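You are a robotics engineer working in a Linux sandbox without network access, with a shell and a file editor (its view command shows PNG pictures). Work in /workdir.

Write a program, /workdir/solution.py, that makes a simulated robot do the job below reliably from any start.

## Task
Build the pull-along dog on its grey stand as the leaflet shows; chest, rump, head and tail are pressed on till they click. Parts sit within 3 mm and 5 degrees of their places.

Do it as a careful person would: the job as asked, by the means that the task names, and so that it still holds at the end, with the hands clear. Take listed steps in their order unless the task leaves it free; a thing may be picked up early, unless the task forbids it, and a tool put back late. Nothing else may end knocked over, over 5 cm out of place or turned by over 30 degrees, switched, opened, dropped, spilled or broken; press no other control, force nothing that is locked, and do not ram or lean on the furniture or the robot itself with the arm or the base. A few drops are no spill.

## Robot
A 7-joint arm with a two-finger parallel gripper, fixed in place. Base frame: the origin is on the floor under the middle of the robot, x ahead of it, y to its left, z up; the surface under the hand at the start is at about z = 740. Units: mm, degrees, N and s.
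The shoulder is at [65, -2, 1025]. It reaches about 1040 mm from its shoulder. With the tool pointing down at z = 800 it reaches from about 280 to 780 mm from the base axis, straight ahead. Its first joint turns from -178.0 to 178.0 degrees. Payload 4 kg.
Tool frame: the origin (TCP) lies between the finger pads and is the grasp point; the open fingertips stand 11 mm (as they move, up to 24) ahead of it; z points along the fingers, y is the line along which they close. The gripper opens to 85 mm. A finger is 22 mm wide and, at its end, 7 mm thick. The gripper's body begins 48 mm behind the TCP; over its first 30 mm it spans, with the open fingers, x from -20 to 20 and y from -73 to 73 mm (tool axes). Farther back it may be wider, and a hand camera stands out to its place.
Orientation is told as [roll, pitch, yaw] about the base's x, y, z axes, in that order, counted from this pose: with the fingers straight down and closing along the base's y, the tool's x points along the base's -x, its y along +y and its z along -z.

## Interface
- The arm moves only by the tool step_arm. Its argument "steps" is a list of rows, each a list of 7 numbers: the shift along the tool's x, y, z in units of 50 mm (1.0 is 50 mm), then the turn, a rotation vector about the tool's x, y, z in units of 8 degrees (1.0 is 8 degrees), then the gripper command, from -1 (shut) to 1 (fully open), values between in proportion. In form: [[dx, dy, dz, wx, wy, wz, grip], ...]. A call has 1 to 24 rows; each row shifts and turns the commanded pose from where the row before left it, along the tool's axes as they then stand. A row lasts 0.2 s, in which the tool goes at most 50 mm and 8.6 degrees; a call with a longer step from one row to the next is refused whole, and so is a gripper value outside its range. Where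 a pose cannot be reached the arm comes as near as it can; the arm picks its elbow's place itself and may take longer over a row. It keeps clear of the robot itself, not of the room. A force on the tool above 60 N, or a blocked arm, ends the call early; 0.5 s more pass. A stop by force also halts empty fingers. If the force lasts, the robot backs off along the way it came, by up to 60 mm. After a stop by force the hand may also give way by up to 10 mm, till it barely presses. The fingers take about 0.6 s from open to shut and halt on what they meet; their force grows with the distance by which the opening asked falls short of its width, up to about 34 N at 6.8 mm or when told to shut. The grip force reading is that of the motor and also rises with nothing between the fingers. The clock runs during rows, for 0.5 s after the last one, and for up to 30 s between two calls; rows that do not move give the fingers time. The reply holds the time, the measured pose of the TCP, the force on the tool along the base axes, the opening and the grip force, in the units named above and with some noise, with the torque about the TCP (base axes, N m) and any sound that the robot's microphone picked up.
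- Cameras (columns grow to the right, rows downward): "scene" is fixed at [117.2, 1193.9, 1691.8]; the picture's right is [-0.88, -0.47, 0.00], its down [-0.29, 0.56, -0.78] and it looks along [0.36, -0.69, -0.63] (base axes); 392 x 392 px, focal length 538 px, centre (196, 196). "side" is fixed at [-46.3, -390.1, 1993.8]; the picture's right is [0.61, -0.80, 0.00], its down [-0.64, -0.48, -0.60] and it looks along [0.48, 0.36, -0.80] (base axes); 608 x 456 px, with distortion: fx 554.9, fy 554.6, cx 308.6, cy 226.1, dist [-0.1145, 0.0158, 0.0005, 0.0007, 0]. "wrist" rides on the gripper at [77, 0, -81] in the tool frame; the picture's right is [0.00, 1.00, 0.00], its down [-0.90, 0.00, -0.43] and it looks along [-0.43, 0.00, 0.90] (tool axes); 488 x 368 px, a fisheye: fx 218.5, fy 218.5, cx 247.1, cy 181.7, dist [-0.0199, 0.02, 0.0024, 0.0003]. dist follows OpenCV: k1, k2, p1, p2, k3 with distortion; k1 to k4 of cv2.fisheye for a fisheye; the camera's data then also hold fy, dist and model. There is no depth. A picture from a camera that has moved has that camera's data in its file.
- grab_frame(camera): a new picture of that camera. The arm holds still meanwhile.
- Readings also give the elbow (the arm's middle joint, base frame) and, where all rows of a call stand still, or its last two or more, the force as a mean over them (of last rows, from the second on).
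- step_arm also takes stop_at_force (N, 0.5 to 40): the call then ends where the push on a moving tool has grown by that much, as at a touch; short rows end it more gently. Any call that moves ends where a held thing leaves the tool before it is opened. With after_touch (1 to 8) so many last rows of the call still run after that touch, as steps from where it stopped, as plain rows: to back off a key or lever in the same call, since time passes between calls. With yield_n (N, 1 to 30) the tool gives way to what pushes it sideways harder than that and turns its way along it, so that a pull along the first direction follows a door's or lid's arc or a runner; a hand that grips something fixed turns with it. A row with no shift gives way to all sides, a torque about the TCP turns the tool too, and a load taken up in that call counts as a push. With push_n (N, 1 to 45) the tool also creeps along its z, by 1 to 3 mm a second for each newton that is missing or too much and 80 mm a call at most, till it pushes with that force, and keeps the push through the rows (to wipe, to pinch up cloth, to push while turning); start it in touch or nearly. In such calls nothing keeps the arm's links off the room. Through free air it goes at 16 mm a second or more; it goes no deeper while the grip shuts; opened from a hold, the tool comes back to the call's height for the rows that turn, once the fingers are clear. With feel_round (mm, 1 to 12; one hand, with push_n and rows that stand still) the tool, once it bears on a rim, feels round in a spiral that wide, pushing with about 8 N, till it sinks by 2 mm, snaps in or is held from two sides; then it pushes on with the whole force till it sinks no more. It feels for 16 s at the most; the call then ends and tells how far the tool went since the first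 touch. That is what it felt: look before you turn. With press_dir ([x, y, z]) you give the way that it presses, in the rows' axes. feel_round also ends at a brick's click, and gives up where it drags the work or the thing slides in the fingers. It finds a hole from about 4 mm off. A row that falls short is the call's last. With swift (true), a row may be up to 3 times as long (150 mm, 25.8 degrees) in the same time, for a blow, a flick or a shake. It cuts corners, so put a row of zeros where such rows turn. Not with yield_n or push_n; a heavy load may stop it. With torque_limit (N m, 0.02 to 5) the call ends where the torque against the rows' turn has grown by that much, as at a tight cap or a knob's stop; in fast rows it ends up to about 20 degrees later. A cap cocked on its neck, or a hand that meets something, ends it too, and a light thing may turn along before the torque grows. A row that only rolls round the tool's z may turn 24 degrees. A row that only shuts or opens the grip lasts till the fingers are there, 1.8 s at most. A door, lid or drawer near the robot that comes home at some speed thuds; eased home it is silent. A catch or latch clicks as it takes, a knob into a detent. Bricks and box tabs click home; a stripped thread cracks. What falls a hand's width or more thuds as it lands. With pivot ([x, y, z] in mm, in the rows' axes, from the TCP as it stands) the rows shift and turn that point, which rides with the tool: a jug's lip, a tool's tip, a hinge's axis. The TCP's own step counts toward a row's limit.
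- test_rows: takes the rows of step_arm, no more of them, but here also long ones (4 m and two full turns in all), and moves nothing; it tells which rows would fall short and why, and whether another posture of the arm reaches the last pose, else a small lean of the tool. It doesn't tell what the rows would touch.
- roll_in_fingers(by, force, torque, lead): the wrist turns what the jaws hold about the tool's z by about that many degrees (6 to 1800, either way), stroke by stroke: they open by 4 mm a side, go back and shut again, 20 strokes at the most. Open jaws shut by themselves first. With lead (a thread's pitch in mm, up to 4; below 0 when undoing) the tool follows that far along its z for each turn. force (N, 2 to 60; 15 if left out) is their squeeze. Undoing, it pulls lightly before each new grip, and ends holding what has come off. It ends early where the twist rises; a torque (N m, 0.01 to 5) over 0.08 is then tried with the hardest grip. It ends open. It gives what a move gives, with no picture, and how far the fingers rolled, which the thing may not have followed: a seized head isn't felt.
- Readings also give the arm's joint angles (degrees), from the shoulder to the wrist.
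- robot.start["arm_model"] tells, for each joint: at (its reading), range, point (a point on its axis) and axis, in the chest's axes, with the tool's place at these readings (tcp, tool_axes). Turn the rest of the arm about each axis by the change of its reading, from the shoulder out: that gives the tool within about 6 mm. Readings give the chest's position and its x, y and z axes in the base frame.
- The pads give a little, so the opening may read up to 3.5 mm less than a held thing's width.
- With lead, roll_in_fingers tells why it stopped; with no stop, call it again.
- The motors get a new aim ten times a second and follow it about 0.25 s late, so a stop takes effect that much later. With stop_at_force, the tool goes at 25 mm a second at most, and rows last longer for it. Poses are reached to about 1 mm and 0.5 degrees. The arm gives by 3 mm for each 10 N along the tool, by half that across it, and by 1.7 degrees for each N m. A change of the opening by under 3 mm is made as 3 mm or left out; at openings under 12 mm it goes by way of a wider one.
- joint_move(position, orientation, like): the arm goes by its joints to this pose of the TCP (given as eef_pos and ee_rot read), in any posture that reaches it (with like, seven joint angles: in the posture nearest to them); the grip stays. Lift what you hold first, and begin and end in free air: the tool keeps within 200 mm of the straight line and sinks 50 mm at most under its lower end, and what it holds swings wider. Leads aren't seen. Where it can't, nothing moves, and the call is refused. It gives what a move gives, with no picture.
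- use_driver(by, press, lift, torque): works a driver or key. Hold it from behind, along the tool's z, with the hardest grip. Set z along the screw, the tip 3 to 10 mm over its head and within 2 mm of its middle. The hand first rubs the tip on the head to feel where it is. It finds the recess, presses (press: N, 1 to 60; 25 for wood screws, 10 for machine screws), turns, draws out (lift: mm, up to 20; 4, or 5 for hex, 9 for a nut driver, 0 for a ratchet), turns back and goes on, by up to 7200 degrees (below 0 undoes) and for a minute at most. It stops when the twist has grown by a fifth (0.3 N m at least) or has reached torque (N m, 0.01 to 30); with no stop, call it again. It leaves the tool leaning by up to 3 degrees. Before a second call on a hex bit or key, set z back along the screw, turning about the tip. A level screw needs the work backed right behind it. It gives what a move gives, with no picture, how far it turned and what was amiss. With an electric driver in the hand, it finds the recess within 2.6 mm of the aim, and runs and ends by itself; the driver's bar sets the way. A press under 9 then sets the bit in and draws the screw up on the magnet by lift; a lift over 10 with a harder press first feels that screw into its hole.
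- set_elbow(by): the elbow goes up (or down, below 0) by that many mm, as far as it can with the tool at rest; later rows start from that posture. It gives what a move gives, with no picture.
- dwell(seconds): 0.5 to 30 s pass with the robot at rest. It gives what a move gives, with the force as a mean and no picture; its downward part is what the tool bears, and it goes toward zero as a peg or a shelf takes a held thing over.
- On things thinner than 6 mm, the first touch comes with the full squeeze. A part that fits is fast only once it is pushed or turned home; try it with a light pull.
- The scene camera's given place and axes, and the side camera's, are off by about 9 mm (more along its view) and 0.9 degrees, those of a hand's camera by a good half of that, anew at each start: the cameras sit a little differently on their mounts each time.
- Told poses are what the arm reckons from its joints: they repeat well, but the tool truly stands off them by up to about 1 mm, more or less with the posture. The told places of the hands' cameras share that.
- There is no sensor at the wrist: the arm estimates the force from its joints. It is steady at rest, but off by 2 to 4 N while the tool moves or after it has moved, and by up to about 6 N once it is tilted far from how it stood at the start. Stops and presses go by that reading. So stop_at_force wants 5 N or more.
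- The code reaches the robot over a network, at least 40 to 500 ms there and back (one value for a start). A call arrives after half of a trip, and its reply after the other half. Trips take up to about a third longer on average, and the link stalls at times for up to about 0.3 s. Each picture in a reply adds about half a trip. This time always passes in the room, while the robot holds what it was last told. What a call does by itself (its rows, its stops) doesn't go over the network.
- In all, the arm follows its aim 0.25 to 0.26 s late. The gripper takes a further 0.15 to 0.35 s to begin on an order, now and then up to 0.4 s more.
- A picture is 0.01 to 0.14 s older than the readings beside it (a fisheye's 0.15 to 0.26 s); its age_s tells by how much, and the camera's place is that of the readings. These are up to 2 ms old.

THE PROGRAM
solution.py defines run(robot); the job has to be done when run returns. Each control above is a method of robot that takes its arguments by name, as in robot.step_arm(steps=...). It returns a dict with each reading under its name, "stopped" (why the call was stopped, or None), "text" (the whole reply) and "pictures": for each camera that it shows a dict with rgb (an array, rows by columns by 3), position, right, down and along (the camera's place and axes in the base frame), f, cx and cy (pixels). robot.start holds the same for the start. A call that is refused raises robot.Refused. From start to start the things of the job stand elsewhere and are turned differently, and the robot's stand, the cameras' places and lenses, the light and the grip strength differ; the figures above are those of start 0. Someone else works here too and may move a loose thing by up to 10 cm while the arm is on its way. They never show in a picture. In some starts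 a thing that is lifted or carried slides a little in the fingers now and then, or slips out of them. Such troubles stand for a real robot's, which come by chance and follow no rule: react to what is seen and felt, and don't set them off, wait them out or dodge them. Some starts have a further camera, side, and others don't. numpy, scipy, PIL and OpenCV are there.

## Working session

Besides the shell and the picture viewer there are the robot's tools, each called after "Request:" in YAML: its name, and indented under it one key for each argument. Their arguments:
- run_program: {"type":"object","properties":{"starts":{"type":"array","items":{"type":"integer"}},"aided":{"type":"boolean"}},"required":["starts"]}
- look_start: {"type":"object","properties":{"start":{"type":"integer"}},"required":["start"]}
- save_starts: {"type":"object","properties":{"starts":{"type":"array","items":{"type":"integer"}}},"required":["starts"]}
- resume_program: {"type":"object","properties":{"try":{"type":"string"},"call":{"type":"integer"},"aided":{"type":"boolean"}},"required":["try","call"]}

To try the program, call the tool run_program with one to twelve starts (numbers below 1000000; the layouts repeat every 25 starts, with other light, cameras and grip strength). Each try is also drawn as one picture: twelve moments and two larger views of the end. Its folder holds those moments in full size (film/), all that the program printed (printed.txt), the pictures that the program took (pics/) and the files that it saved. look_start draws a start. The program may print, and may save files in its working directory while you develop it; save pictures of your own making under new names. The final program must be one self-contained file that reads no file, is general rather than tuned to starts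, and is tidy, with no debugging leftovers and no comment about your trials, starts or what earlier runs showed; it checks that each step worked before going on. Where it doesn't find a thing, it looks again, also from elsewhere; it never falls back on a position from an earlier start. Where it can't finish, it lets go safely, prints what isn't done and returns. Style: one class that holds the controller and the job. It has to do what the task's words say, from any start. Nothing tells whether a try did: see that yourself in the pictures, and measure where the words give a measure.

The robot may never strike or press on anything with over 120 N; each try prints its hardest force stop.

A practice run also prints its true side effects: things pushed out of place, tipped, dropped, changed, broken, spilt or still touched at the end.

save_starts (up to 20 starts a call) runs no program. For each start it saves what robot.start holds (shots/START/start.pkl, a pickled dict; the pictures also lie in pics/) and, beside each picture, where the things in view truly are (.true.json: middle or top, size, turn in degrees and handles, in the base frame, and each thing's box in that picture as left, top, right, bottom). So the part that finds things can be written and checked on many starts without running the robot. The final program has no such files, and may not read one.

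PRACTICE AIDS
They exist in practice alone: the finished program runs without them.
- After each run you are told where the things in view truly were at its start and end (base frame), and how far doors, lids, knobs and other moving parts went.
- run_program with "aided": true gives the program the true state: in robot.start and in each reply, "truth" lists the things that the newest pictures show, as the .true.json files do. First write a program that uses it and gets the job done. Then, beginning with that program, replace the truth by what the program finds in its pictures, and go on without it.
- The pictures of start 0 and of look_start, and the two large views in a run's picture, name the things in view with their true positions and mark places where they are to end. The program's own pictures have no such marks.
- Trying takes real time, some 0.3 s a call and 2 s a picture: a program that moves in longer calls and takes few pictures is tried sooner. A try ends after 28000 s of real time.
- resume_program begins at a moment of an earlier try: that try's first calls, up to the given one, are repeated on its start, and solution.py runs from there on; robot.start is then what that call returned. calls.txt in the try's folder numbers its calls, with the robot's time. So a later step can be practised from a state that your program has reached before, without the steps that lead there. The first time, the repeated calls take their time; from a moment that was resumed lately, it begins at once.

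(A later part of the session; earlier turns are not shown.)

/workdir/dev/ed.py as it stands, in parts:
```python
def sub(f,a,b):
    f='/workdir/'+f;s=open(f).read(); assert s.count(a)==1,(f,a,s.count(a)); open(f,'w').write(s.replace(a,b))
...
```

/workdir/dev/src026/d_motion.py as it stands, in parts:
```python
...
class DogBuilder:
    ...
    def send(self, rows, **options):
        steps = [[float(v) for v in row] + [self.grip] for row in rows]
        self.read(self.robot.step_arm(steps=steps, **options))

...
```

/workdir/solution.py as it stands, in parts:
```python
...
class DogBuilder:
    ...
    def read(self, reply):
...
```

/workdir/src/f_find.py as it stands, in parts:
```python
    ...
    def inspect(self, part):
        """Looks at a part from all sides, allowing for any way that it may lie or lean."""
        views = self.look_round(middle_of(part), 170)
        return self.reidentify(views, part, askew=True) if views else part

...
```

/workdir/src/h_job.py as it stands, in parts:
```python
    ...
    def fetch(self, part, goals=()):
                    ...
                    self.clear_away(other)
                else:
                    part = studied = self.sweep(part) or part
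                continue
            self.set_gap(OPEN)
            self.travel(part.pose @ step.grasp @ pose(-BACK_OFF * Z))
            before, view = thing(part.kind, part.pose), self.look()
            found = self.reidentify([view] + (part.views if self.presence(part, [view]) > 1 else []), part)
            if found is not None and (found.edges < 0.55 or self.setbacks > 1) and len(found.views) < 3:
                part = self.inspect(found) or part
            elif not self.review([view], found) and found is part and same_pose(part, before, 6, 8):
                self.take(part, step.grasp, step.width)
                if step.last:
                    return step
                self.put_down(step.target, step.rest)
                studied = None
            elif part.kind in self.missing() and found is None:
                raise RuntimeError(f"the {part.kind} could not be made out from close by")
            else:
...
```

View /workdir/dev/m.png

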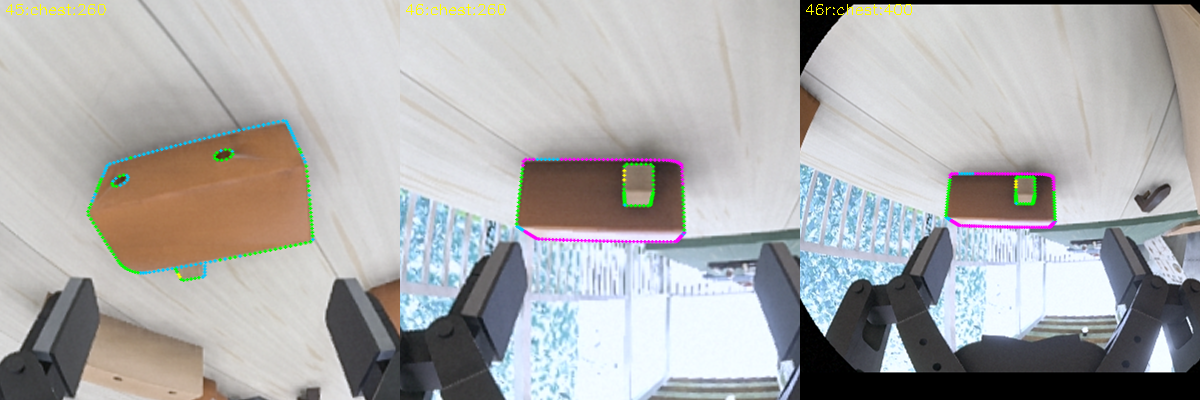

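```bash
cd /workdir && grep -n -A8 "^def thing" src/b_models.py | head -14; python - <<'E'
exec(open('/workdir/dev/ed.py').read())
H,F,G='src/h_job.py','src/f_find.py','src/g_plan.py'
sub(H,'''            if found is not None and (found.edges < 0.55 or self.setbacks > 1) and len(found.views) < 3:
                part = self.inspect(found) or part
''','''            if found not in (None, studied) and (found.edges < 0.55 or self.setbacks > 1) and len(found.views) < 3:
                part = studied = self.inspect(found) or part
''')
E
awk 'length>120{print FILENAME": "FNR}' src/*.py; ./build.sh; tail -2 solution.py
```

```text
130:def thing(kind, T, model=None):
131-    """Something in the room, equal to nothing else. A held thing's pose, like the hand's, is in the tool frame."""
132-    return SimpleNamespace(identity=object(), kind=kind, pose=T, model=model or MODELS[kind],
133-                           held=False, built=False, step=None, clicked=False, askew=False, views=[])
134-
135-
136-def cast(origin, rays, model):
137-    """Where each ray from the origin first enters the model: (distance, colour)."""
138-    nearest, colour = np.full(len(rays), np.inf), np.full(len(rays), TABLE)
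#FLAGS
```

Request:
run_program:
  starts: [175,176,177,178,179,180,181,182,183,184,185,186]

```text
start 175: the program ran to its end; ended at 1110 s after 532 calls; force stops 0; side effects: none; picture: runs/029_start175/film.png
truly, at the start (base frame, mm): toy chassis middle [478.0, 386.0, 755.0], turned -175.0 degrees; pair of toy wheels middle [653.0, 370.0, 762.0], turned -91.0 degrees; pair of toy wheels middle [559.0, 518.0, 762.0], turned -81.0 degrees; toy collar middle [809.0, 605.0, 745.0], turned 159.0 degrees; toy ear middle [497.0, 95.0, 746.0], turned -30.0 degrees; toy ear middle [674.0, -8.0, 746.0], turned -39.0 degrees; toy dog chest middle [683.0, 278.0, 760.0], turned 13.0 degrees; spotted toy rump middle [531.0, -125.0, 762.0], turned -64.0 degrees; toy dog head middle [777.0, -83.0, 761.0], turned -108.0 degrees; toy tail middle [647.0, -266.0, 811.0], turned -98.0 degrees
truly, at the end (base frame, mm): toy chassis middle [600.0, 204.0, 785.0], turned -90.0 degrees; pair of toy wheels middle [600.0, 255.0, 782.0], turned -90.0 degrees; pair of toy wheels middle [601.0, 135.0, 782.0], turned -90.0 degrees; toy collar middle [599.0, 263.0, 837.0], turned 73.0 degrees; toy ear middle [584.0, 260.0, 870.0], turned -91.0 degrees; toy ear middle [615.0, 259.0, 870.0], turned 89.0 degrees; toy dog chest middle [600.0, 243.0, 823.0], turned -90.0 degrees; spotted toy rump middle [600.0, 147.0, 810.0], turned -89.0 degrees; toy dog head middle [600.0, 284.0, 863.0], turned -90.0 degrees; toy tail middle [601.0, 129.0, 853.0], turned -88.0 degrees
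Setback: the ear slipped out of the fingers
The dog is built.

start 176: the program ran to its end; ended at 704 s after 401 calls; force stops 0; side effects: none; picture: runs/029_start176/film.png
truly, at the start (base frame, mm): toy chassis middle [369.0, 263.0, 755.0], turned 61.0 degrees; pair of toy wheels middle [538.0, 247.0, 762.0], turned -102.0 degrees; pair of toy wheels middle [596.0, 359.0, 762.0], turned -93.0 degrees; toy collar middle [702.0, 364.0, 745.0], turned -94.0 degrees; toy ear middle [500.0, 64.0, 746.0], turned 177.0 degrees; toy ear middle [667.0, -211.0, 746.0], turned -153.0 degrees; toy dog chest middle [557.0, -69.0, 760.0], turned -135.0 degrees; spotted toy rump middle [356.0, -232.0, 762.0], turned 62.0 degrees; toy dog head middle [716.0, 9.0, 761.0], turned 29.0 degrees; toy tail middle [581.0, -318.0, 811.0], turned -112.0 degrees
truly, at the end (base frame, mm): toy chassis middle [601.0, 104.0, 785.0], turned -90.0 degrees; pair of toy wheels middle [601.0, 155.0, 782.0], turned -90.0 degrees; pair of toy wheels middle [600.0, 35.0, 782.0], turned -90.0 degrees; toy collar middle [600.0, 163.0, 837.0], turned -44.0 degrees; toy ear middle [585.0, 159.0, 870.0], turned -90.0 degrees; toy ear middle [616.0, 159.0, 870.0], turned 90.0 degrees; toy dog chest middle [600.0, 143.0, 823.0], turned -90.0 degrees; spotted toy rump middle [601.0, 47.0, 810.0], turned -90.0 degrees; toy dog head middle [600.0, 184.0, 863.0], turned -90.0 degrees; toy tail middle [601.0, 29.0, 853.0], turned 115.0 degrees; pull-along dog leaflet middle [910.0, 135.0, 873.0], turned -87.0 degrees
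The dog is built.

start 177: the program ran to its end; ended at 933 s after 442 calls; force stops 0; side effects: none; picture: runs/029_start177/film.png
truly, at the start (base frame, mm): toy chassis middle [491.0, 364.0, 755.0], turned -138.0 degrees; pair of toy wheels middle [710.0, 198.0, 762.0], turned -74.0 degrees; pair of toy wheels middle [683.0, 379.0, 762.0], turned -114.0 degrees; toy collar middle [487.0, 546.0, 745.0], turned 9.0 degrees; toy ear middle [558.0, -363.0, 746.0], turned 14.0 degrees; toy ear middle [586.0, -52.0, 746.0], turned -125.0 degrees; toy dog chest middle [744.0, -63.0, 760.0], turned -106.0 degrees; spotted toy rump middle [418.0, -108.0, 762.0], turned -88.0 degrees; toy dog head middle [656.0, 11.0, 761.0], turned 57.0 degrees; toy tail middle [656.0, -219.0, 811.0], turned -72.0 degrees
truly, at the end (base frame, mm): toy chassis middle [600.0, 104.0, 785.0], turned -91.0 degrees; pair of toy wheels middle [601.0, 156.0, 782.0], turned -91.0 degrees; pair of toy wheels middle [600.0, 36.0, 782.0], turned -91.0 degrees; toy collar middle [601.0, 163.0, 837.0], turned -104.0 degrees; toy ear middle [617.0, 159.0, 870.0], turned 89.0 degrees; toy ear middle [586.0, 160.0, 870.0], turned -91.0 degrees; toy dog chest middle [601.0, 143.0, 823.0], turned -91.0 degrees; spotted toy rump middle [600.0, 47.0, 810.0], turned -91.0 degrees; toy dog head middle [602.0, 184.0, 863.0], turned -91.0 degrees; toy tail middle [599.0, 29.0, 853.0], turned 119.0 degrees; peg block middle [640.0, -171.0, 765.0], turned -72.0 degrees; pull-along dog leaflet middle [912.0, 3.0, 873.0], turned -93.0 degrees
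The dog is built.

start 178: the program ran to its end; ended at 685 s after 400 calls; force stops 0; side effects: none; picture: runs/029_start178/film.png
truly, at the start (base frame, mm): toy chassis middle [483.0, 288.0, 755.0], turned 167.0 degrees; pair of toy wheels middle [675.0, 270.0, 762.0], turned -89.0 degrees; pair of toy wheels middle [678.0, 342.0, 762.0], turned -90.0 degrees; toy collar middle [552.0, 414.0, 745.0], turned 143.0 degrees; toy ear middle [507.0, -57.0, 746.0], turned 85.0 degrees; toy ear middle [664.0, 68.0, 746.0], turned -175.0 degrees; toy dog chest middle [644.0, -11.0, 760.0], turned -175.0 degrees; spotted toy rump middle [454.0, -216.0, 762.0], turned -117.0 degrees; toy dog head middle [777.0, -212.0, 761.0], turned 120.0 degrees; toy tail middle [587.0, -267.0, 811.0], turned -116.0 degrees; peg block middle [609.0, -222.0, 765.0], turned -116.0 degrees
truly, at the end (base frame, mm): toy chassis middle [600.0, 154.0, 785.0], turned -90.0 degrees; pair of toy wheels middle [600.0, 205.0, 782.0], turned -90.0 degrees; pair of toy wheels middle [600.0, 86.0, 782.0], turned -90.0 degrees; toy collar middle [601.0, 213.0, 837.0], turned 39.0 degrees; toy ear middle [616.0, 210.0, 870.0], turned 90.0 degrees; toy ear middle [585.0, 210.0, 870.0], turned -89.0 degrees; toy dog chest middle [600.0, 193.0, 823.0], turned -90.0 degrees; spotted toy rump middle [600.0, 97.0, 810.0], turned -90.0 degrees; toy dog head middle [600.0, 234.0, 863.0], turned -89.0 degrees; toy tail middle [600.0, 79.0, 853.0], turned 119.0 degrees; pull-along dog leaflet middle [877.0, 226.0, 873.0], turned -103.0 degrees
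The dog is built.

start 179: the program ran to its end; ended at 1012 s after 499 calls; force stops 0; side effects: none; picture: runs/029_start179/film.png
truly, at the start (base frame, mm): toy chassis middle [670.0, 524.0, 755.0], turned 29.0 degrees; pair of toy wheels middle [640.0, 279.0, 762.0], turned -91.0 degrees; pair of toy wheels middle [613.0, 389.0, 762.0], turned -57.0 degrees; toy collar middle [661.0, 184.0, 745.0], turned 58.0 degrees; toy ear middle [698.0, 21.0, 746.0], turned -55.0 degrees; toy ear middle [754.0, -24.0, 746.0], turned -57.0 degrees; toy dog chest middle [447.0, 119.0, 760.0], turned -118.0 degrees; spotted toy rump middle [454.0, -279.0, 762.0], turned -167.0 degrees; toy dog head middle [883.0, -162.0, 761.0], turned 141.0 degrees; toy tail middle [594.0, -195.0, 811.0], turned -122.0 degrees; peg block middle [621.0, -153.0, 765.0], turned -122.0 degrees
truly, at the end (base frame, mm): toy chassis middle [600.0, 104.0, 785.0], turned -89.0 degrees; pair of toy wheels middle [599.0, 155.0, 782.0], turned -89.0 degrees; pair of toy wheels middle [601.0, 35.0, 782.0], turned -89.0 degrees; toy collar middle [599.0, 163.0, 837.0], turned -61.0 degrees; toy ear middle [584.0, 159.0, 870.0], turned -90.0 degrees; toy ear middle [615.0, 159.0, 870.0], turned 90.0 degrees; toy dog chest middle [599.0, 143.0, 823.0], turned -89.0 degrees; spotted toy rump middle [601.0, 47.0, 810.0], turned -89.0 degrees; toy dog head middle [599.0, 183.0, 863.0], turned -89.0 degrees; toy tail middle [601.0, 29.0, 853.0], turned 118.0 degrees; peg block middle [621.0, -153.0, 765.0], turned -122.0 degrees
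Setback: the collar shifted too far in the fingers
The dog is built.

start 180: the program ran to its end; ended at 753 s after 412 calls; force stops 0; side effects: none; picture: runs/029_start180/film.png
truly, at the start (base frame, mm): toy chassis middle [511.0, 540.0, 755.0], turned -116.0 degrees; pair of toy wheels middle [697.0, 323.0, 762.0], turned -60.0 degrees; pair of toy wheels middle [567.0, 365.0, 762.0], turned -51.0 degrees; toy collar middle [377.0, 222.0, 745.0], turned -146.0 degrees; toy ear middle [666.0, 194.0, 746.0], turned -43.0 degrees; toy ear middle [606.0, 43.0, 746.0], turned 136.0 degrees; toy dog chest middle [739.0, -196.0, 760.0], turned 81.0 degrees; spotted toy rump middle [751.0, -36.0, 762.0], turned 63.0 degrees; toy dog head middle [476.0, 73.0, 761.0], turned -85.0 degrees; toy tail middle [661.0, -243.0, 811.0], turned -82.0 degrees
truly, at the end (base frame, mm): toy chassis middle [600.0, 204.0, 785.0], turned -90.0 degrees; pair of toy wheels middle [602.0, 255.0, 782.0], turned -90.0 degrees; pair of toy wheels middle [600.0, 135.0, 782.0], turned -90.0 degrees; toy collar middle [601.0, 263.0, 837.0], turned -147.0 degrees; toy ear middle [585.0, 260.0, 870.0], turned -92.0 degrees; toy ear middle [616.0, 260.0, 870.0], turned 92.0 degrees; toy dog chest middle [601.0, 243.0, 823.0], turned -90.0 degrees; spotted toy rump middle [600.0, 147.0, 810.0], turned -90.0 degrees; toy dog head middle [601.0, 283.0, 863.0], turned -90.0 degrees; toy tail middle [600.0, 129.0, 853.0], turned 119.0 degrees; peg block middle [655.0, -194.0, 765.0], turned -82.0 degrees
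The dog is built.

start 181: the program ran to its end; ended at 1022 s after 477 calls; force stops 0; side effects: none; picture: runs/029_start181/film.png
truly, at the start (base frame, mm): toy chassis middle [438.0, 330.0, 755.0], turned -92.0 degrees; pair of toy wheels middle [603.0, 116.0, 762.0], turned -109.0 degrees; pair of toy wheels middle [682.0, 252.0, 762.0], turned -88.0 degrees; toy collar middle [834.0, 369.0, 745.0], turned -88.0 degrees; toy ear middle [764.0, -354.0, 746.0], turned -33.0 degrees; toy ear middle [575.0, -446.0, 746.0], turned -110.0 degrees; toy dog chest middle [483.0, 104.0, 760.0], turned -46.0 degrees; spotted toy rump middle [451.0, -358.0, 762.0], turned -94.0 degrees; toy dog head middle [626.0, -154.0, 761.0], turned 43.0 degrees; toy tail middle [618.0, -377.0, 811.0], turned -73.0 degrees; peg block middle [604.0, -329.0, 765.0], turned -73.0 degrees
truly, at the end (base frame, mm): toy chassis middle [600.0, 4.0, 785.0], turned -91.0 degrees; pair of toy wheels middle [602.0, 55.0, 782.0], turned -91.0 degrees; pair of toy wheels middle [600.0, -65.0, 782.0], turned -91.0 degrees; toy collar middle [601.0, 62.0, 837.0], turned 135.0 degrees; toy ear middle [586.0, 59.0, 870.0], turned -90.0 degrees; toy ear middle [616.0, 59.0, 870.0], turned 91.0 degrees; toy dog chest middle [601.0, 43.0, 823.0], turned -91.0 degrees; spotted toy rump middle [600.0, -53.0, 810.0], turned -91.0 degrees; toy dog head middle [601.0, 83.0, 863.0], turned -90.0 degrees; toy tail middle [600.0, -71.0, 853.0], turned 125.0 degrees; peg block middle [604.0, -329.0, 765.0], turned -73.0 degrees; pull-along dog leaflet middle [885.0, 35.0, 873.0], turned -97.0 degrees
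The dog is built.

start 182: the program ran to its end; ended at 775 s after 456 calls; force stops 0; side effects: none; picture: runs/029_start182/film.png
truly, at the start (base frame, mm): toy chassis middle [412.0, 169.0, 755.0], turned -123.0 degrees; pair of toy wheels middle [552.0, 298.0, 762.0], turned -78.0 degrees; pair of toy wheels middle [671.0, 349.0, 762.0], turned -105.0 degrees; toy collar middle [484.0, 445.0, 745.0], turned -157.0 degrees; toy ear middle [753.0, -110.0, 746.0], turned 58.0 degrees; toy ear middle [678.0, -15.0, 746.0], turned 35.0 degrees; toy dog chest middle [500.0, -52.0, 760.0], turned -70.0 degrees; spotted toy rump middle [484.0, -261.0, 762.0], turned -141.0 degrees; toy dog head middle [874.0, -308.0, 761.0], turned 85.0 degrees; toy tail middle [704.0, -279.0, 811.0], turned -66.0 degrees
truly, at the end (base frame, mm): toy chassis middle [600.0, 104.0, 785.0], turned -90.0 degrees; pair of toy wheels middle [601.0, 155.0, 782.0], turned -90.0 degrees; pair of toy wheels middle [600.0, 35.0, 782.0], turned -90.0 degrees; toy collar middle [600.0, 162.0, 837.0], turned 80.0 degrees; toy ear middle [616.0, 158.0, 870.0], turned 88.0 degrees; toy ear middle [585.0, 158.0, 870.0], turned -90.0 degrees; toy dog chest middle [600.0, 143.0, 823.0], turned -90.0 degrees; spotted toy rump middle [600.0, 47.0, 810.0], turned -90.0 degrees; toy dog head middle [600.0, 183.0, 863.0], turned -90.0 degrees; toy tail middle [600.0, 29.0, 853.0], turned 121.0 degrees; peg block middle [684.0, -233.0, 765.0], turned -66.0 degrees; pull-along dog leaflet middle [863.0, 193.0, 873.0], turned -88.0 degrees
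The dog is built.

start 183: the program ran to its end; ended at 987 s after 524 calls; force stops 0; side effects: none; picture: runs/029_start183/film.png
truly, at the start (base frame, mm): toy chassis middle [491.0, 215.0, 755.0], turned -49.0 degrees; pair of toy wheels middle [721.0, 206.0, 762.0], turned -108.0 degrees; pair of toy wheels middle [667.0, 361.0, 762.0], turned -104.0 degrees; toy collar middle [557.0, 354.0, 745.0], turned -24.0 degrees; toy ear middle [548.0, 18.0, 746.0], turned 141.0 degrees; toy ear middle [622.0, -413.0, 746.0], turned 133.0 degrees; toy dog chest middle [394.0, -292.0, 760.0], turned -131.0 degrees; spotted toy rump middle [409.0, -132.0, 762.0], turned 78.0 degrees; toy dog head middle [636.0, -100.0, 761.0], turned -84.0 degrees; toy tail middle [641.0, -295.0, 811.0], turned -68.0 degrees; peg block middle [623.0, -248.0, 765.0], turned -68.0 degrees
truly, at the end (base frame, mm): toy chassis middle [651.0, 54.0, 785.0], turned -90.0 degrees; pair of toy wheels middle [651.0, 105.0, 782.0], turned -90.0 degrees; pair of toy wheels middle [651.0, -14.0, 782.0], turned -90.0 degrees; toy collar middle [651.0, 113.0, 837.0], turned -115.0 degrees; toy ear middle [635.0, 109.0, 870.0], turned -89.0 degrees; toy ear middle [666.0, 109.0, 870.0], turned 88.0 degrees; toy dog chest middle [651.0, 93.0, 823.0], turned -90.0 degrees; spotted toy rump middle [650.0, -3.0, 810.0], turned -90.0 degrees; toy dog head middle [651.0, 134.0, 863.0], turned -91.0 degrees; toy tail middle [650.0, -21.0, 853.0], turned 87.0 degrees; peg block middle [623.0, -248.0, 765.0], turned -68.0 degrees
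Setback: the tail did not end up in place
The dog is built.

start 184: the program ran to its end; ended at 1198 s after 662 calls; force stops 0; side effects: none; picture: runs/029_start184/film.png
truly, at the start (base frame, mm): toy chassis middle [521.0, 280.0, 755.0], turned 75.0 degrees; pair of toy wheels middle [656.0, 199.0, 762.0], turned -96.0 degrees; pair of toy wheels middle [649.0, 421.0, 762.0], turned -98.0 degrees; toy collar middle [518.0, 545.0, 745.0], turned 156.0 degrees; toy ear middle [751.0, -184.0, 746.0], turned -101.0 degrees; toy ear middle [700.0, -178.0, 746.0], turned -117.0 degrees; toy dog chest middle [500.0, -48.0, 760.0], turned -83.0 degrees; spotted toy rump middle [405.0, -251.0, 762.0], turned 72.0 degrees; toy dog head middle [509.0, 103.0, 761.0], turned 131.0 degrees; toy tail middle [610.0, -367.0, 811.0], turned -116.0 degrees
truly, at the end (base frame, mm): toy chassis middle [600.0, 104.0, 785.0], turned -89.0 degrees; pair of toy wheels middle [600.0, 35.0, 782.0], turned -90.0 degrees; pair of toy wheels middle [600.0, 155.0, 782.0], turned -90.0 degrees; toy collar middle [600.0, 163.0, 837.0], turned -60.0 degrees; toy ear middle [615.0, 159.0, 870.0], turned 91.0 degrees; toy ear middle [584.0, 159.0, 870.0], turned -89.0 degrees; toy dog chest middle [600.0, 143.0, 823.0], turned -89.0 degrees; spotted toy rump middle [601.0, 47.0, 810.0], turned -90.0 degrees; toy dog head middle [599.0, 184.0, 863.0], turned -89.0 degrees; toy tail middle [601.0, 29.0, 853.0], turned 120.0 degrees; pull-along dog leaflet middle [861.0, 117.0, 873.0], turned -88.0 degrees
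Setback: the chassis slipped out of the fingers
Setback: the chassis slipped out of the fingers
Setback: the rump slipped out of the fingers
Setback: the collar slipped out of the fingers
The dog is built.

start 185: the program ran to its end; ended at 985 s after 556 calls; force stops 0; side effects: none; picture: runs/029_start185/film.png
truly, at the start (base frame, mm): toy chassis middle [517.0, 514.0, 755.0], turned 74.0 degrees; pair of toy wheels middle [676.0, 342.0, 762.0], turned -93.0 degrees; pair of toy wheels middle [754.0, 437.0, 762.0], turned -100.0 degrees; toy collar middle [436.0, 323.0, 745.0], turned -83.0 degrees; toy ear middle [554.0, -118.0, 746.0], turned 1.0 degrees; toy ear middle [700.0, -110.0, 746.0], turned 102.0 degrees; toy dog chest middle [589.0, -278.0, 760.0], turned -2.0 degrees; spotted toy rump middle [723.0, 42.0, 762.0], turned 2.0 degrees; toy dog head middle [775.0, 131.0, 761.0], turned 135.0 degrees; toy tail middle [838.0, -268.0, 811.0], turned -73.0 degrees; peg block middle [824.0, -220.0, 765.0], turned -73.0 degrees
truly, at the end (base frame, mm): toy chassis middle [650.0, 154.0, 785.0], turned -90.0 degrees; pair of toy wheels middle [650.0, 205.0, 782.0], turned -90.0 degrees; pair of toy wheels middle [651.0, 84.0, 782.0], turned -90.0 degrees; toy collar middle [650.0, 212.0, 837.0], turned 138.0 degrees; toy ear middle [666.0, 209.0, 870.0], turned 92.0 degrees; toy ear middle [635.0, 209.0, 870.0], turned -89.0 degrees; toy dog chest middle [650.0, 193.0, 823.0], turned -90.0 degrees; spotted toy rump middle [651.0, 97.0, 810.0], turned -90.0 degrees; toy dog head middle [650.0, 233.0, 863.0], turned -90.0 degrees; toy tail middle [651.0, 79.0, 853.0], turned 58.0 degrees
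Setback: the wheels could not be made out from close by
Setback: the ear slipped out of the fingers
The dog is built.

start 186: the program ran to its end; ended at 776 s after 466 calls; force stops 0; side effects: none; picture: runs/029_start186/film.png
truly, at the start (base frame, mm): toy chassis middle [418.0, 97.0, 755.0], turned -173.0 degrees; pair of toy wheels middle [639.0, 233.0, 762.0], turned -93.0 degrees; pair of toy wheels middle [743.0, 308.0, 762.0], turned -91.0 degrees; toy collar middle [647.0, 307.0, 745.0], turned -11.0 degrees; toy ear middle [599.0, -389.0, 746.0], turned -102.0 degrees; toy ear middle [518.0, -67.0, 746.0], turned -124.0 degrees; toy dog chest middle [725.0, 0.0, 760.0], turned -122.0 degrees; spotted toy rump middle [543.0, -196.0, 762.0], turned 136.0 degrees; toy dog head middle [655.0, -136.0, 761.0], turned -106.0 degrees; toy tail middle [775.0, -305.0, 811.0], turned -116.0 degrees
truly, at the end (base frame, mm): toy chassis middle [600.0, 54.0, 785.0], turned -91.0 degrees; pair of toy wheels middle [601.0, 105.0, 782.0], turned -90.0 degrees; pair of toy wheels middle [601.0, -15.0, 782.0], turned -90.0 degrees; toy collar middle [601.0, 113.0, 837.0], turned -75.0 degrees; toy ear middle [616.0, 109.0, 870.0], turned 90.0 degrees; toy ear middle [585.0, 109.0, 870.0], turned -91.0 degrees; toy dog chest middle [601.0, 93.0, 823.0], turned -91.0 degrees; spotted toy rump middle [600.0, -3.0, 810.0], turned -90.0 degrees; toy dog head middle [601.0, 134.0, 863.0], turned -91.0 degrees; toy tail middle [600.0, -21.0, 853.0], turned -34.0 degrees; pull-along dog leaflet middle [901.0, 126.0, 873.0], turned -92.0 degrees
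The dog is built.
```

```bash
cd /workdir && f(){ n=$(grep -n "$2" runs/$1/log.txt | head -1 | cut -d: -f1); sed -n "$((n-$3)),$((n+$4))p" runs/$1/log.txt | grep -v -E "survey|shot" | sed -e "s/'press_dir': \[[^]]*\],//" -e 's/step_arm//' -e 's/gf=[0-9.]*//' | cut -c1-200; }; echo 183; f 029_start183 "did not end up" 36 3; echo 185; f 029_start185 "could not be made" 6 22
```

```text
183
[357 665s]     14 {'stop_at_force': 7} p=[652.8, -20.1, 907.5] F=[-0.3, -0.8, 1.0] gap=18.0  stopped in row 12: TOUCH
[357 665s]    proud [ 1.2  0.4 11.8]
[358 682s]     5 {'push_n': 10,  'feel_round': 4} p=[650.6, -24.0, 902.3] F=[-0.3, -3.5, 9.5] gap=17.6  the tool went since the first touch: [-2.3, -3.8, -5.3]
[360 684s]    held [ 1.6 -0.4 -0.8] [0.5 5.3 0. ] 0.7
[363 687s]    held [ 0.1 -0.1  0.1] [0.2 0.1 0. ] 0.68
[366 690s]    held [-0.2  0.2 -0.1] [-0.2  0.1  0. ] 0.74
[367 694s]     14 {'stop_at_force': 7} p=[653.7, -15.4, 902.3] F=[-0.9, -0.7, 1.0] gap=17.6  stopped in row 14: TOUCH
[367 694s]    proud [0.5 0.1 7.6]
[368 712s]     5 {'push_n': 10,  'feel_round': 4} p=[652.9, -20.8, 896.1] F=[0.7, -0.6, 7.2] gap=17.6  the tool went since the first touch: [-1.2, -5.4, -6.1]
[370 713s]    held [-0.4 -2.5  0.3] [ 2.9 -2.5 -0.3] 0.59
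[373 716s]    held [-0.3 -0.   0. ] [ 0.1 -0.8 -0. ] 0.58
[376 720s]    held [-0.   0.3  0.1] [-0.3 -0.2  0. ] 0.61
[379 725s]    held [ 0.2 -0.2  0.1] [0.1 0.  0. ] 0.63
[379 725s]    proud [1.2 0.2 1.1]
[380 727s]     5 {'push_n': 18, 'press_dir': [0.04, -0.04, 1.0]} p=[655.2, -19.7, 894.8] F=[-1.8, -0.9, 16.8] gap=17.2  
[380 727s]    proud [ 4.2 -1.1 -0.5]
[381 729s]     5 {'push_n': 30, 'press_dir': [0.03, -0.06, 1.0]} p=[655.0, -18.1, 876.7] F=[-4.1, -0.4, 16.1] gap=18.8  
[381 729s]    proud [  3.7   0.7 -18.6]
[386 736s]    seat tail inf
[400 759s]    seat tail inf
[400 759s] inspect tail@[652.  -19.5 853.3] e=0.63
[413 781s]   reidentify [v v v] tail@[653.8 -19.2 853.3] e=0.63 -> None 8.8s
[413 781s] PRINT Setback: the tail did not end up in place
[413 781s] recover
[416 794s] mount_part
[416 794s] check_dog
185
[113 200s]    seat wheels 1.5
[113 200s] mount_part
[113 200s]   plan wheels@[755.2 435.5 761.3] e=0.76 w70 tip[ 8  0 -8] tilt 45>15 final=True 
[118 208s]   reidentify [v] wheels@[755.2 435.5 761.3] e=0.76 -> None 0.1s
[118 208s] PRINT Setback: the wheels could not be made out from close by
[118 208s] recover
[121 213s] mount_part
[121 213s] check_dog
[136 237s]    seat wheels 0.7
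[136 237s] explore
[163 281s]   review gone new wheels@[755.  435.7 761.5] e=0.81 missing []
[163 281s]   plan wheels@[755.  435.7 761.5] e=0.81 w70 tip[ 8  0 -8] tilt 45>15 final=True 
[172 301s]   reidentify [v] wheels@[754.5 435.8 761.7] e=0.75 -> wheels@[754.5 435.8 761.7] e=0.75 0.2s
[172 301s] take wheels@[754.5 435.8 761.7] e=0.75 T[-3  0  3] 70.00
[176 308s]     3 {} p=[753.6, 432.7, 765.0] F=[-0.9, 0.3, 3.3] gap=69.9  
[179 311s]    held [ 0.1  0.2 -0.3] [-0.1  0.3  0.4] 0.73
```

Request:
run_program:
  starts: [187,188,189,190,191,192,193,194,195,196,197,198]

```text
start 187: the program ran to its end; ended at 818 s after 426 calls; force stops 0; side effects: none; picture: runs/030_start187/film.png
truly, at the start (base frame, mm): toy chassis middle [604.0, 393.0, 755.0], turned -176.0 degrees; pair of toy wheels middle [654.0, 252.0, 762.0], turned -93.0 degrees; pair of toy wheels middle [749.0, 303.0, 762.0], turned -88.0 degrees; toy collar middle [704.0, 472.0, 745.0], turned 21.0 degrees; toy ear middle [643.0, -411.0, 746.0], turned -166.0 degrees; toy ear middle [788.0, -365.0, 746.0], turned -94.0 degrees; toy dog chest middle [467.0, -64.0, 760.0], turned -2.0 degrees; spotted toy rump middle [654.0, -105.0, 762.0], turned 90.0 degrees; toy dog head middle [513.0, 81.0, 761.0], turned -93.0 degrees; toy tail middle [687.0, -292.0, 811.0], turned -103.0 degrees; peg block middle [697.0, -243.0, 765.0], turned -103.0 degrees
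truly, at the end (base frame, mm): toy chassis middle [650.0, 54.0, 785.0], turned -90.0 degrees; pair of toy wheels middle [651.0, 105.0, 782.0], turned -91.0 degrees; pair of toy wheels middle [650.0, -15.0, 782.0], turned -90.0 degrees; toy collar middle [650.0, 113.0, 837.0], turned 95.0 degrees; toy ear middle [666.0, 109.0, 870.0], turned 90.0 degrees; toy ear middle [635.0, 109.0, 870.0], turned -91.0 degrees; toy dog chest middle [651.0, 93.0, 823.0], turned -90.0 degrees; spotted toy rump middle [650.0, -3.0, 810.0], turned -90.0 degrees; toy dog head middle [651.0, 134.0, 863.0], turned -91.0 degrees; toy tail middle [650.0, -21.0, 853.0], turned 118.0 degrees; peg block middle [697.0, -243.0, 765.0], turned -103.0 degrees; pull-along dog leaflet middle [915.0, -54.0, 873.0], turned -75.0 degrees
The dog is built.

start 188: the program ran to its end; ended at 826 s after 450 calls; force stops 0; side effects: none; picture: runs/030_start188/film.png
truly, at the start (base frame, mm): toy chassis middle [401.0, 219.0, 755.0], turned 173.0 degrees; pair of toy wheels middle [599.0, 319.0, 762.0], turned -114.0 degrees; pair of toy wheels middle [556.0, 436.0, 762.0], turned -60.0 degrees; toy collar middle [415.0, 289.0, 745.0], turned 7.0 degrees; toy ear middle [506.0, -286.0, 746.0], turned 136.0 degrees; toy ear middle [475.0, -126.0, 746.0], turned -113.0 degrees; toy dog chest middle [498.0, 91.0, 760.0], turned 121.0 degrees; spotted toy rump middle [377.0, -227.0, 762.0], turned -179.0 degrees; toy dog head middle [651.0, -14.0, 761.0], turned -59.0 degrees; toy tail middle [793.0, -249.0, 811.0], turned -84.0 degrees; pull-along dog leaflet middle [866.0, 164.0, 873.0], turned -104.0 degrees
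truly, at the end (base frame, mm): toy chassis middle [600.0, 154.0, 785.0], turned -90.0 degrees; pair of toy wheels middle [601.0, 205.0, 782.0], turned -90.0 degrees; pair of toy wheels middle [602.0, 85.0, 782.0], turned -90.0 degrees; toy collar middle [600.0, 213.0, 837.0], turned 135.0 degrees; toy ear middle [616.0, 210.0, 870.0], turned 92.0 degrees; toy ear middle [585.0, 210.0, 870.0], turned -89.0 degrees; toy dog chest middle [600.0, 193.0, 823.0], turned -90.0 degrees; spotted toy rump middle [601.0, 97.0, 810.0], turned -90.0 degrees; toy dog head middle [600.0, 234.0, 863.0], turned -90.0 degrees; toy tail middle [601.0, 79.0, 853.0], turned 68.0 degrees; pull-along dog leaflet middle [866.0, 164.0, 873.0], turned -104.0 degrees
Setback: the collar slipped out of the fingers
The dog is built.

start 189: the program ran to its end; ended at 771 s after 460 calls; force stops 0; side effects: none; picture: runs/030_start189/film.png
truly, at the start (base frame, mm): toy chassis middle [439.0, 150.0, 755.0], turned 89.0 degrees; pair of toy wheels middle [722.0, 222.0, 762.0], turned -92.0 degrees; pair of toy wheels middle [567.0, 189.0, 762.0], turned -80.0 degrees; toy collar middle [743.0, 320.0, 745.0], turned -130.0 degrees; toy ear middle [740.0, -262.0, 746.0], turned 174.0 degrees; toy ear middle [553.0, 8.0, 747.0], turned 154.0 degrees; toy dog chest middle [768.0, -453.0, 760.0], turned 82.0 degrees; spotted toy rump middle [447.0, -219.0, 762.0], turned -169.0 degrees; toy dog head middle [581.0, -135.0, 761.0], turned 168.0 degrees; toy tail middle [570.0, -425.0, 811.0], turned -99.0 degrees; peg block middle [578.0, -376.0, 765.0], turned -99.0 degrees
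truly, at the end (base frame, mm): toy chassis middle [600.0, 53.0, 785.0], turned -90.0 degrees; pair of toy wheels middle [601.0, -15.0, 782.0], turned -89.0 degrees; pair of toy wheels middle [601.0, 105.0, 782.0], turned -90.0 degrees; toy collar middle [600.0, 112.0, 837.0], turned -58.0 degrees; toy ear middle [616.0, 109.0, 870.0], turned 90.0 degrees; toy ear middle [585.0, 109.0, 870.0], turned -90.0 degrees; toy dog chest middle [600.0, 92.0, 823.0], turned -90.0 degrees; spotted toy rump middle [601.0, -4.0, 810.0], turned -90.0 degrees; toy dog head middle [600.0, 133.0, 863.0], turned -90.0 degrees; toy tail middle [601.0, -22.0, 853.0], turned 112.0 degrees; pull-along dog leaflet middle [892.0, 38.0, 873.0], turned -89.0 degrees
Setback: the fingers did not close rightly on the chest
The dog is built.

start 190: the program ran to its end; ended at 920 s after 557 calls; force stops 0; side effects: none; picture: runs/030_start190/film.png
truly, at the start (base frame, mm): toy chassis middle [552.0, 455.0, 755.0], turned 91.0 degrees; pair of toy wheels middle [711.0, 158.0, 762.0], turned -98.0 degrees; pair of toy wheels middle [642.0, 245.0, 762.0], turned -119.0 degrees; toy collar middle [542.0, 242.0, 745.0], turned -105.0 degrees; toy ear middle [681.0, 23.0, 767.0], turned 27.0 degrees; toy ear middle [756.0, -156.0, 746.0], turned -23.0 degrees; toy dog chest middle [394.0, -226.0, 760.0], turned -146.0 degrees; spotted toy rump middle [699.0, -387.0, 762.0], turned 107.0 degrees; toy dog head middle [626.0, -163.0, 761.0], turned -6.0 degrees; toy tail middle [790.0, -367.0, 811.0], turned -84.0 degrees
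truly, at the end (base frame, mm): toy chassis middle [650.0, 54.0, 785.0], turned -90.0 degrees; pair of toy wheels middle [651.0, -15.0, 782.0], turned -89.0 degrees; pair of toy wheels middle [650.0, 105.0, 782.0], turned -90.0 degrees; toy collar middle [650.0, 112.0, 837.0], turned -165.0 degrees; toy ear middle [666.0, 109.0, 870.0], turned 91.0 degrees; toy ear middle [635.0, 110.0, 870.0], turned -91.0 degrees; toy dog chest middle [650.0, 93.0, 823.0], turned -90.0 degrees; spotted toy rump middle [651.0, -3.0, 810.0], turned -90.0 degrees; toy dog head middle [650.0, 134.0, 863.0], turned -90.0 degrees; toy tail middle [651.0, -21.0, 853.0], turned 5.0 degrees
Setback: the head slipped out of the fingers
Setback: the head slipped out of the fingers
The dog is built.

start 191: the program ran to its end; ended at 762 s after 420 calls; force stops 0; side effects: none; picture: runs/030_start191/film.png
truly, at the start (base frame, mm): toy chassis middle [403.0, 407.0, 755.0], turned -63.0 degrees; pair of toy wheels middle [607.0, 326.0, 762.0], turned -89.0 degrees; pair of toy wheels middle [664.0, 468.0, 762.0], turned -78.0 degrees; toy collar middle [723.0, 282.0, 745.0], turned 159.0 degrees; toy ear middle [601.0, -196.0, 746.0], turned 139.0 degrees; toy ear middle [540.0, -114.0, 746.0], turned -11.0 degrees; toy dog chest middle [545.0, 32.0, 760.0], turned 147.0 degrees; spotted toy rump middle [511.0, 189.0, 762.0], turned 75.0 degrees; toy dog head middle [743.0, 28.0, 761.0], turned 28.0 degrees; toy tail middle [751.0, -184.0, 811.0], turned -106.0 degrees; peg block middle [764.0, -136.0, 765.0], turned -106.0 degrees
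truly, at the end (base frame, mm): toy chassis middle [650.0, 154.0, 785.0], turned -89.0 degrees; pair of toy wheels middle [650.0, 205.0, 782.0], turned -89.0 degrees; pair of toy wheels middle [651.0, 85.0, 782.0], turned -89.0 degrees; toy collar middle [650.0, 213.0, 837.0], turned -93.0 degrees; toy ear middle [665.0, 209.0, 870.0], turned 91.0 degrees; toy ear middle [634.0, 209.0, 870.0], turned -91.0 degrees; toy dog chest middle [650.0, 193.0, 823.0], turned -89.0 degrees; spotted toy rump middle [651.0, 97.0, 810.0], turned -90.0 degrees; toy dog head middle [650.0, 233.0, 863.0], turned -90.0 degrees; toy tail middle [651.0, 79.0, 853.0], turned -31.0 degrees
Setback: the rump slipped out of the fingers
The dog is built.

start 192: the program ran to its end; ended at 713 s after 413 calls; force stops 0; side effects: none; picture: runs/030_start192/film.png
truly, at the start (base frame, mm): toy chassis middle [487.0, 219.0, 755.0], turned 173.0 degrees; pair of toy wheels middle [726.0, 137.0, 762.0], turned -77.0 degrees; pair of toy wheels middle [590.0, 363.0, 762.0], turned -97.0 degrees; toy collar middle [563.0, 452.0, 745.0], turned -129.0 degrees; toy ear middle [453.0, -38.0, 746.0], turned -164.0 degrees; toy ear middle [650.0, -173.0, 746.0], turned -105.0 degrees; toy dog chest middle [486.0, -184.0, 760.0], turned 131.0 degrees; spotted toy rump middle [490.0, -313.0, 762.0], turned -28.0 degrees; toy dog head middle [466.0, 85.0, 761.0], turned -2.0 degrees; toy tail middle [693.0, -388.0, 811.0], turned -115.0 degrees
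truly, at the end (base frame, mm): toy chassis middle [600.0, 54.0, 785.0], turned -89.0 degrees; pair of toy wheels middle [599.0, 105.0, 782.0], turned -89.0 degrees; pair of toy wheels middle [602.0, -15.0, 782.0], turned -89.0 degrees; toy collar middle [598.0, 112.0, 837.0], turned 116.0 degrees; toy ear middle [583.0, 108.0, 870.0], turned -87.0 degrees; toy ear middle [614.0, 110.0, 870.0], turned 93.0 degrees; toy dog chest middle [599.0, 93.0, 823.0], turned -88.0 degrees; spotted toy rump middle [601.0, -3.0, 810.0], turned -89.0 degrees; toy dog head middle [598.0, 134.0, 863.0], turned -87.0 degrees; toy tail middle [602.0, -21.0, 853.0], turned 93.0 degrees; pull-along dog leaflet middle [901.0, 118.0, 873.0], turned -85.0 degrees
The dog is built.

start 193: the program ran to its end; ended at 2384 s after 1138 calls; force stops 0; side effects: none; picture: runs/030_start193/film.png
truly, at the start (base frame, mm): toy chassis middle [453.0, 376.0, 755.0], turned 50.0 degrees; pair of toy wheels middle [673.0, 251.0, 762.0], turned -97.0 degrees; pair of toy wheels middle [616.0, 330.0, 762.0], turned -76.0 degrees; toy collar middle [755.0, 548.0, 745.0], turned 156.0 degrees; toy ear middle [726.0, -315.0, 746.0], turned 131.0 degrees; toy ear middle [667.0, 26.0, 746.0], turned -82.0 degrees; toy dog chest middle [546.0, 209.0, 760.0], turned 53.0 degrees; spotted toy rump middle [506.0, -106.0, 762.0], turned 169.0 degrees; toy dog head middle [729.0, 14.0, 761.0], turned -82.0 degrees; toy tail middle [559.0, -340.0, 811.0], turned -77.0 degrees
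truly, at the end (base frame, mm): toy chassis middle [600.0, 104.0, 785.0], turned -90.0 degrees; pair of toy wheels middle [601.0, 155.0, 782.0], turned -90.0 degrees; pair of toy wheels middle [601.0, 35.0, 782.0], turned -90.0 degrees; toy collar middle [600.0, 162.0, 837.0], turned -134.0 degrees; toy ear middle [726.0, -315.0, 746.0], turned 131.0 degrees; toy ear middle [508.0, 366.0, 751.0], turned -49.0 degrees; toy dog chest middle [600.0, 143.0, 823.0], turned -90.0 degrees; spotted toy rump middle [600.0, 47.0, 810.0], turned -90.0 degrees; toy dog head middle [600.0, 184.0, 863.0], turned -90.0 degrees; toy tail middle [559.0, -340.0, 811.0], turned -77.0 degrees
Setback: the ear slipped out of the fingers
Setback: the ear slipped out of the fingers
Setback: the ear slipped out of the fingers
Setback: the ear could not be brought into a fitting grasp
Setback: the ear could not be brought into a fitting grasp
Setback: the ear could not be brought into a fitting grasp
Setback: the ear could not be brought into a fitting grasp
Setback: the ear could not be brought into a fitting grasp
Setback: the ear could not be brought into a fitting grasp
Setback: the ear slipped out of the fingers
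Not done: ear, ear, tail.

start 194: the program ran to its end; ended at 1013 s after 580 calls; force stops 0; side effects: none; picture: runs/030_start194/film.png
truly, at the start (base frame, mm): toy chassis middle [454.0, -102.0, 755.0], turned 72.0 degrees; pair of toy wheels middle [701.0, -111.0, 762.0], turned -63.0 degrees; pair of toy wheels middle [718.0, 95.0, 762.0], turned -59.0 degrees; toy collar middle [636.0, 225.0, 745.0], turned 47.0 degrees; toy ear middle [626.0, -506.0, 746.0], turned -71.0 degrees; toy ear middle [584.0, -263.0, 768.0], turned -82.0 degrees; toy dog chest middle [525.0, -473.0, 760.0], turned 173.0 degrees; spotted toy rump middle [480.0, -330.0, 762.0], turned -39.0 degrees; toy dog head middle [728.0, -259.0, 761.0], turned -36.0 degrees; toy tail middle [759.0, -506.0, 811.0], turned -93.0 degrees
truly, at the end (base frame, mm): toy chassis middle [600.0, -196.0, 785.0], turned -91.0 degrees; pair of toy wheels middle [602.0, -145.0, 782.0], turned -91.0 degrees; pair of toy wheels middle [599.0, -265.0, 782.0], turned -90.0 degrees; toy collar middle [601.0, -137.0, 837.0], turned 1.0 degrees; toy ear middle [585.0, -140.0, 870.0], turned -90.0 degrees; toy ear middle [616.0, -141.0, 870.0], turned 90.0 degrees; toy dog chest middle [600.0, -157.0, 823.0], turned -91.0 degrees; spotted toy rump middle [599.0, -253.0, 810.0], turned -91.0 degrees; toy dog head middle [601.0, -116.0, 863.0], turned -91.0 degrees; toy tail middle [599.0, -271.0, 853.0], turned 45.0 degrees
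Setback: the ear slipped out of the fingers
Setback: the tail did not go in
The dog is built.

start 195: the program ran to its end; ended at 853 s after 472 calls; force stops 0; side effects: none; picture: runs/030_start195/film.png
truly, at the start (base frame, mm): toy chassis middle [426.0, 272.0, 755.0], turned 133.0 degrees; pair of toy wheels middle [672.0, 195.0, 762.0], turned -104.0 degrees; pair of toy wheels middle [574.0, 364.0, 762.0], turned -57.0 degrees; toy collar middle [735.0, 98.0, 745.0], turned 31.0 degrees; toy ear middle [730.0, -440.0, 746.0], turned -154.0 degrees; toy ear middle [674.0, -60.0, 746.0], turned 162.0 degrees; toy dog chest middle [731.0, -209.0, 760.0], turned -116.0 degrees; spotted toy rump middle [601.0, -132.0, 762.0], turned -6.0 degrees; toy dog head middle [489.0, 24.0, 761.0], turned 17.0 degrees; toy tail middle [569.0, -389.0, 811.0], turned -103.0 degrees
truly, at the end (base frame, mm): toy chassis middle [600.0, 54.0, 785.0], turned -90.0 degrees; pair of toy wheels middle [601.0, 105.0, 782.0], turned -91.0 degrees; pair of toy wheels middle [600.0, -14.0, 782.0], turned -90.0 degrees; toy collar middle [601.0, 113.0, 837.0], turned -21.0 degrees; toy ear middle [616.0, 110.0, 870.0], turned 89.0 degrees; toy ear middle [585.0, 109.0, 870.0], turned -91.0 degrees; toy dog chest middle [601.0, 93.0, 823.0], turned -91.0 degrees; spotted toy rump middle [600.0, -3.0, 810.0], turned -91.0 degrees; toy dog head middle [601.0, 134.0, 863.0], turned -90.0 degrees; toy tail middle [600.0, -21.0, 853.0], turned 117.0 degrees; peg block middle [580.0, -340.0, 765.0], turned -103.0 degrees; pull-along dog leaflet middle [920.0, -17.0, 873.0], turned -91.0 degrees
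Setback: the rump slipped out of the fingers
The dog is built.

start 196: the program ran to its end; ended at 717 s after 397 calls; force stops 0; side effects: none; picture: runs/030_start196/film.png
truly, at the start (base frame, mm): toy chassis middle [370.0, 311.0, 755.0], turned -110.0 degrees; pair of toy wheels middle [571.0, 389.0, 762.0], turned -53.0 degrees; pair of toy wheels middle [671.0, 405.0, 762.0], turned -69.0 degrees; toy collar middle [799.0, 368.0, 745.0], turned -25.0 degrees; toy ear middle [759.0, -201.0, 746.0], turned 158.0 degrees; toy ear middle [714.0, -105.0, 746.0], turned 94.0 degrees; toy dog chest middle [466.0, -213.0, 760.0], turned -61.0 degrees; spotted toy rump middle [715.0, 30.0, 762.0], turned -43.0 degrees; toy dog head middle [693.0, 200.0, 761.0], turned -57.0 degrees; toy tail middle [648.0, -235.0, 811.0], turned -55.0 degrees
truly, at the end (base frame, mm): toy chassis middle [600.0, 154.0, 785.0], turned -91.0 degrees; pair of toy wheels middle [601.0, 205.0, 782.0], turned -91.0 degrees; pair of toy wheels middle [600.0, 86.0, 782.0], turned -91.0 degrees; toy collar middle [601.0, 213.0, 837.0], turned -132.0 degrees; toy ear middle [616.0, 209.0, 870.0], turned 90.0 degrees; toy ear middle [586.0, 209.0, 870.0], turned -90.0 degrees; toy dog chest middle [601.0, 193.0, 823.0], turned -91.0 degrees; spotted toy rump middle [600.0, 97.0, 810.0], turned -90.0 degrees; toy dog head middle [601.0, 234.0, 863.0], turned -89.0 degrees; toy tail middle [600.0, 79.0, 853.0], turned 121.0 degrees; peg block middle [619.0, -194.0, 765.0], turned -55.0 degrees
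The dog is built.

start 197: the program ran to its end; ended at 761 s after 416 calls; force stops 0; side effects: none; picture: runs/030_start197/film.png
truly, at the start (base frame, mm): toy chassis middle [485.0, 108.0, 755.0], turned -155.0 degrees; pair of toy wheels middle [801.0, 107.0, 762.0], turned -93.0 degrees; pair of toy wheels middle [817.0, 207.0, 762.0], turned -99.0 degrees; toy collar middle [698.0, 284.0, 745.0], turned -159.0 degrees; toy ear middle [583.0, -370.0, 746.0], turned 141.0 degrees; toy ear middle [708.0, -130.0, 746.0], turned -95.0 degrees; toy dog chest middle [748.0, -11.0, 760.0], turned -141.0 degrees; spotted toy rump middle [633.0, -256.0, 762.0], turned -21.0 degrees; toy dog head middle [527.0, -69.0, 761.0], turned -9.0 degrees; toy tail middle [700.0, -425.0, 811.0], turned -124.0 degrees
truly, at the end (base frame, mm): toy chassis middle [650.0, -46.0, 785.0], turned -91.0 degrees; pair of toy wheels middle [652.0, 5.0, 782.0], turned -91.0 degrees; pair of toy wheels middle [648.0, -115.0, 782.0], turned -92.0 degrees; toy collar middle [652.0, 12.0, 837.0], turned 134.0 degrees; toy ear middle [667.0, 9.0, 870.0], turned 91.0 degrees; toy ear middle [636.0, 9.0, 870.0], turned -90.0 degrees; toy dog chest middle [651.0, -7.0, 823.0], turned -91.0 degrees; spotted toy rump middle [649.0, -103.0, 810.0], turned -91.0 degrees; toy dog head middle [652.0, 33.0, 863.0], turned -90.0 degrees; toy tail middle [649.0, -121.0, 853.0], turned -177.0 degrees
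The dog is built.

start 198: the program ran to its end; ended at 987 s after 511 calls; force stops 0; side effects: none; picture: runs/030_start198/film.png
truly, at the start (base frame, mm): toy chassis middle [393.0, 302.0, 755.0], turned -108.0 degrees; pair of toy wheels middle [638.0, 249.0, 762.0], turned -90.0 degrees; pair of toy wheels middle [669.0, 330.0, 762.0], turned -118.0 degrees; toy collar middle [723.0, 168.0, 745.0], turned 135.0 degrees; toy ear middle [665.0, -150.0, 746.0], turned -72.0 degrees; toy ear middle [510.0, -200.0, 746.0], turned -130.0 degrees; toy dog chest middle [729.0, -11.0, 760.0], turned -135.0 degrees; spotted toy rump middle [585.0, -320.0, 762.0], turned -85.0 degrees; toy dog head middle [536.0, -81.0, 761.0], turned -150.0 degrees; toy tail middle [716.0, -352.0, 811.0], turned -99.0 degrees
truly, at the end (base frame, mm): toy chassis middle [600.0, 104.0, 785.0], turned -90.0 degrees; pair of toy wheels middle [600.0, 155.0, 782.0], turned -90.0 degrees; pair of toy wheels middle [601.0, 35.0, 782.0], turned -90.0 degrees; toy collar middle [600.0, 163.0, 837.0], turned -160.0 degrees; toy ear middle [584.0, 159.0, 870.0], turned -91.0 degrees; toy ear middle [615.0, 159.0, 870.0], turned 87.0 degrees; toy dog chest middle [600.0, 143.0, 823.0], turned -90.0 degrees; spotted toy rump middle [600.0, 47.0, 810.0], turned -90.0 degrees; toy dog head middle [600.0, 184.0, 863.0], turned -91.0 degrees; toy tail middle [600.0, 29.0, 853.0], turned 124.0 degrees; pull-along dog leaflet middle [910.0, 91.0, 873.0], turned -93.0 degrees
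Setback: the collar slipped out of the fingers
Setback: the ear slipped out of the fingers
The dog is built.
```

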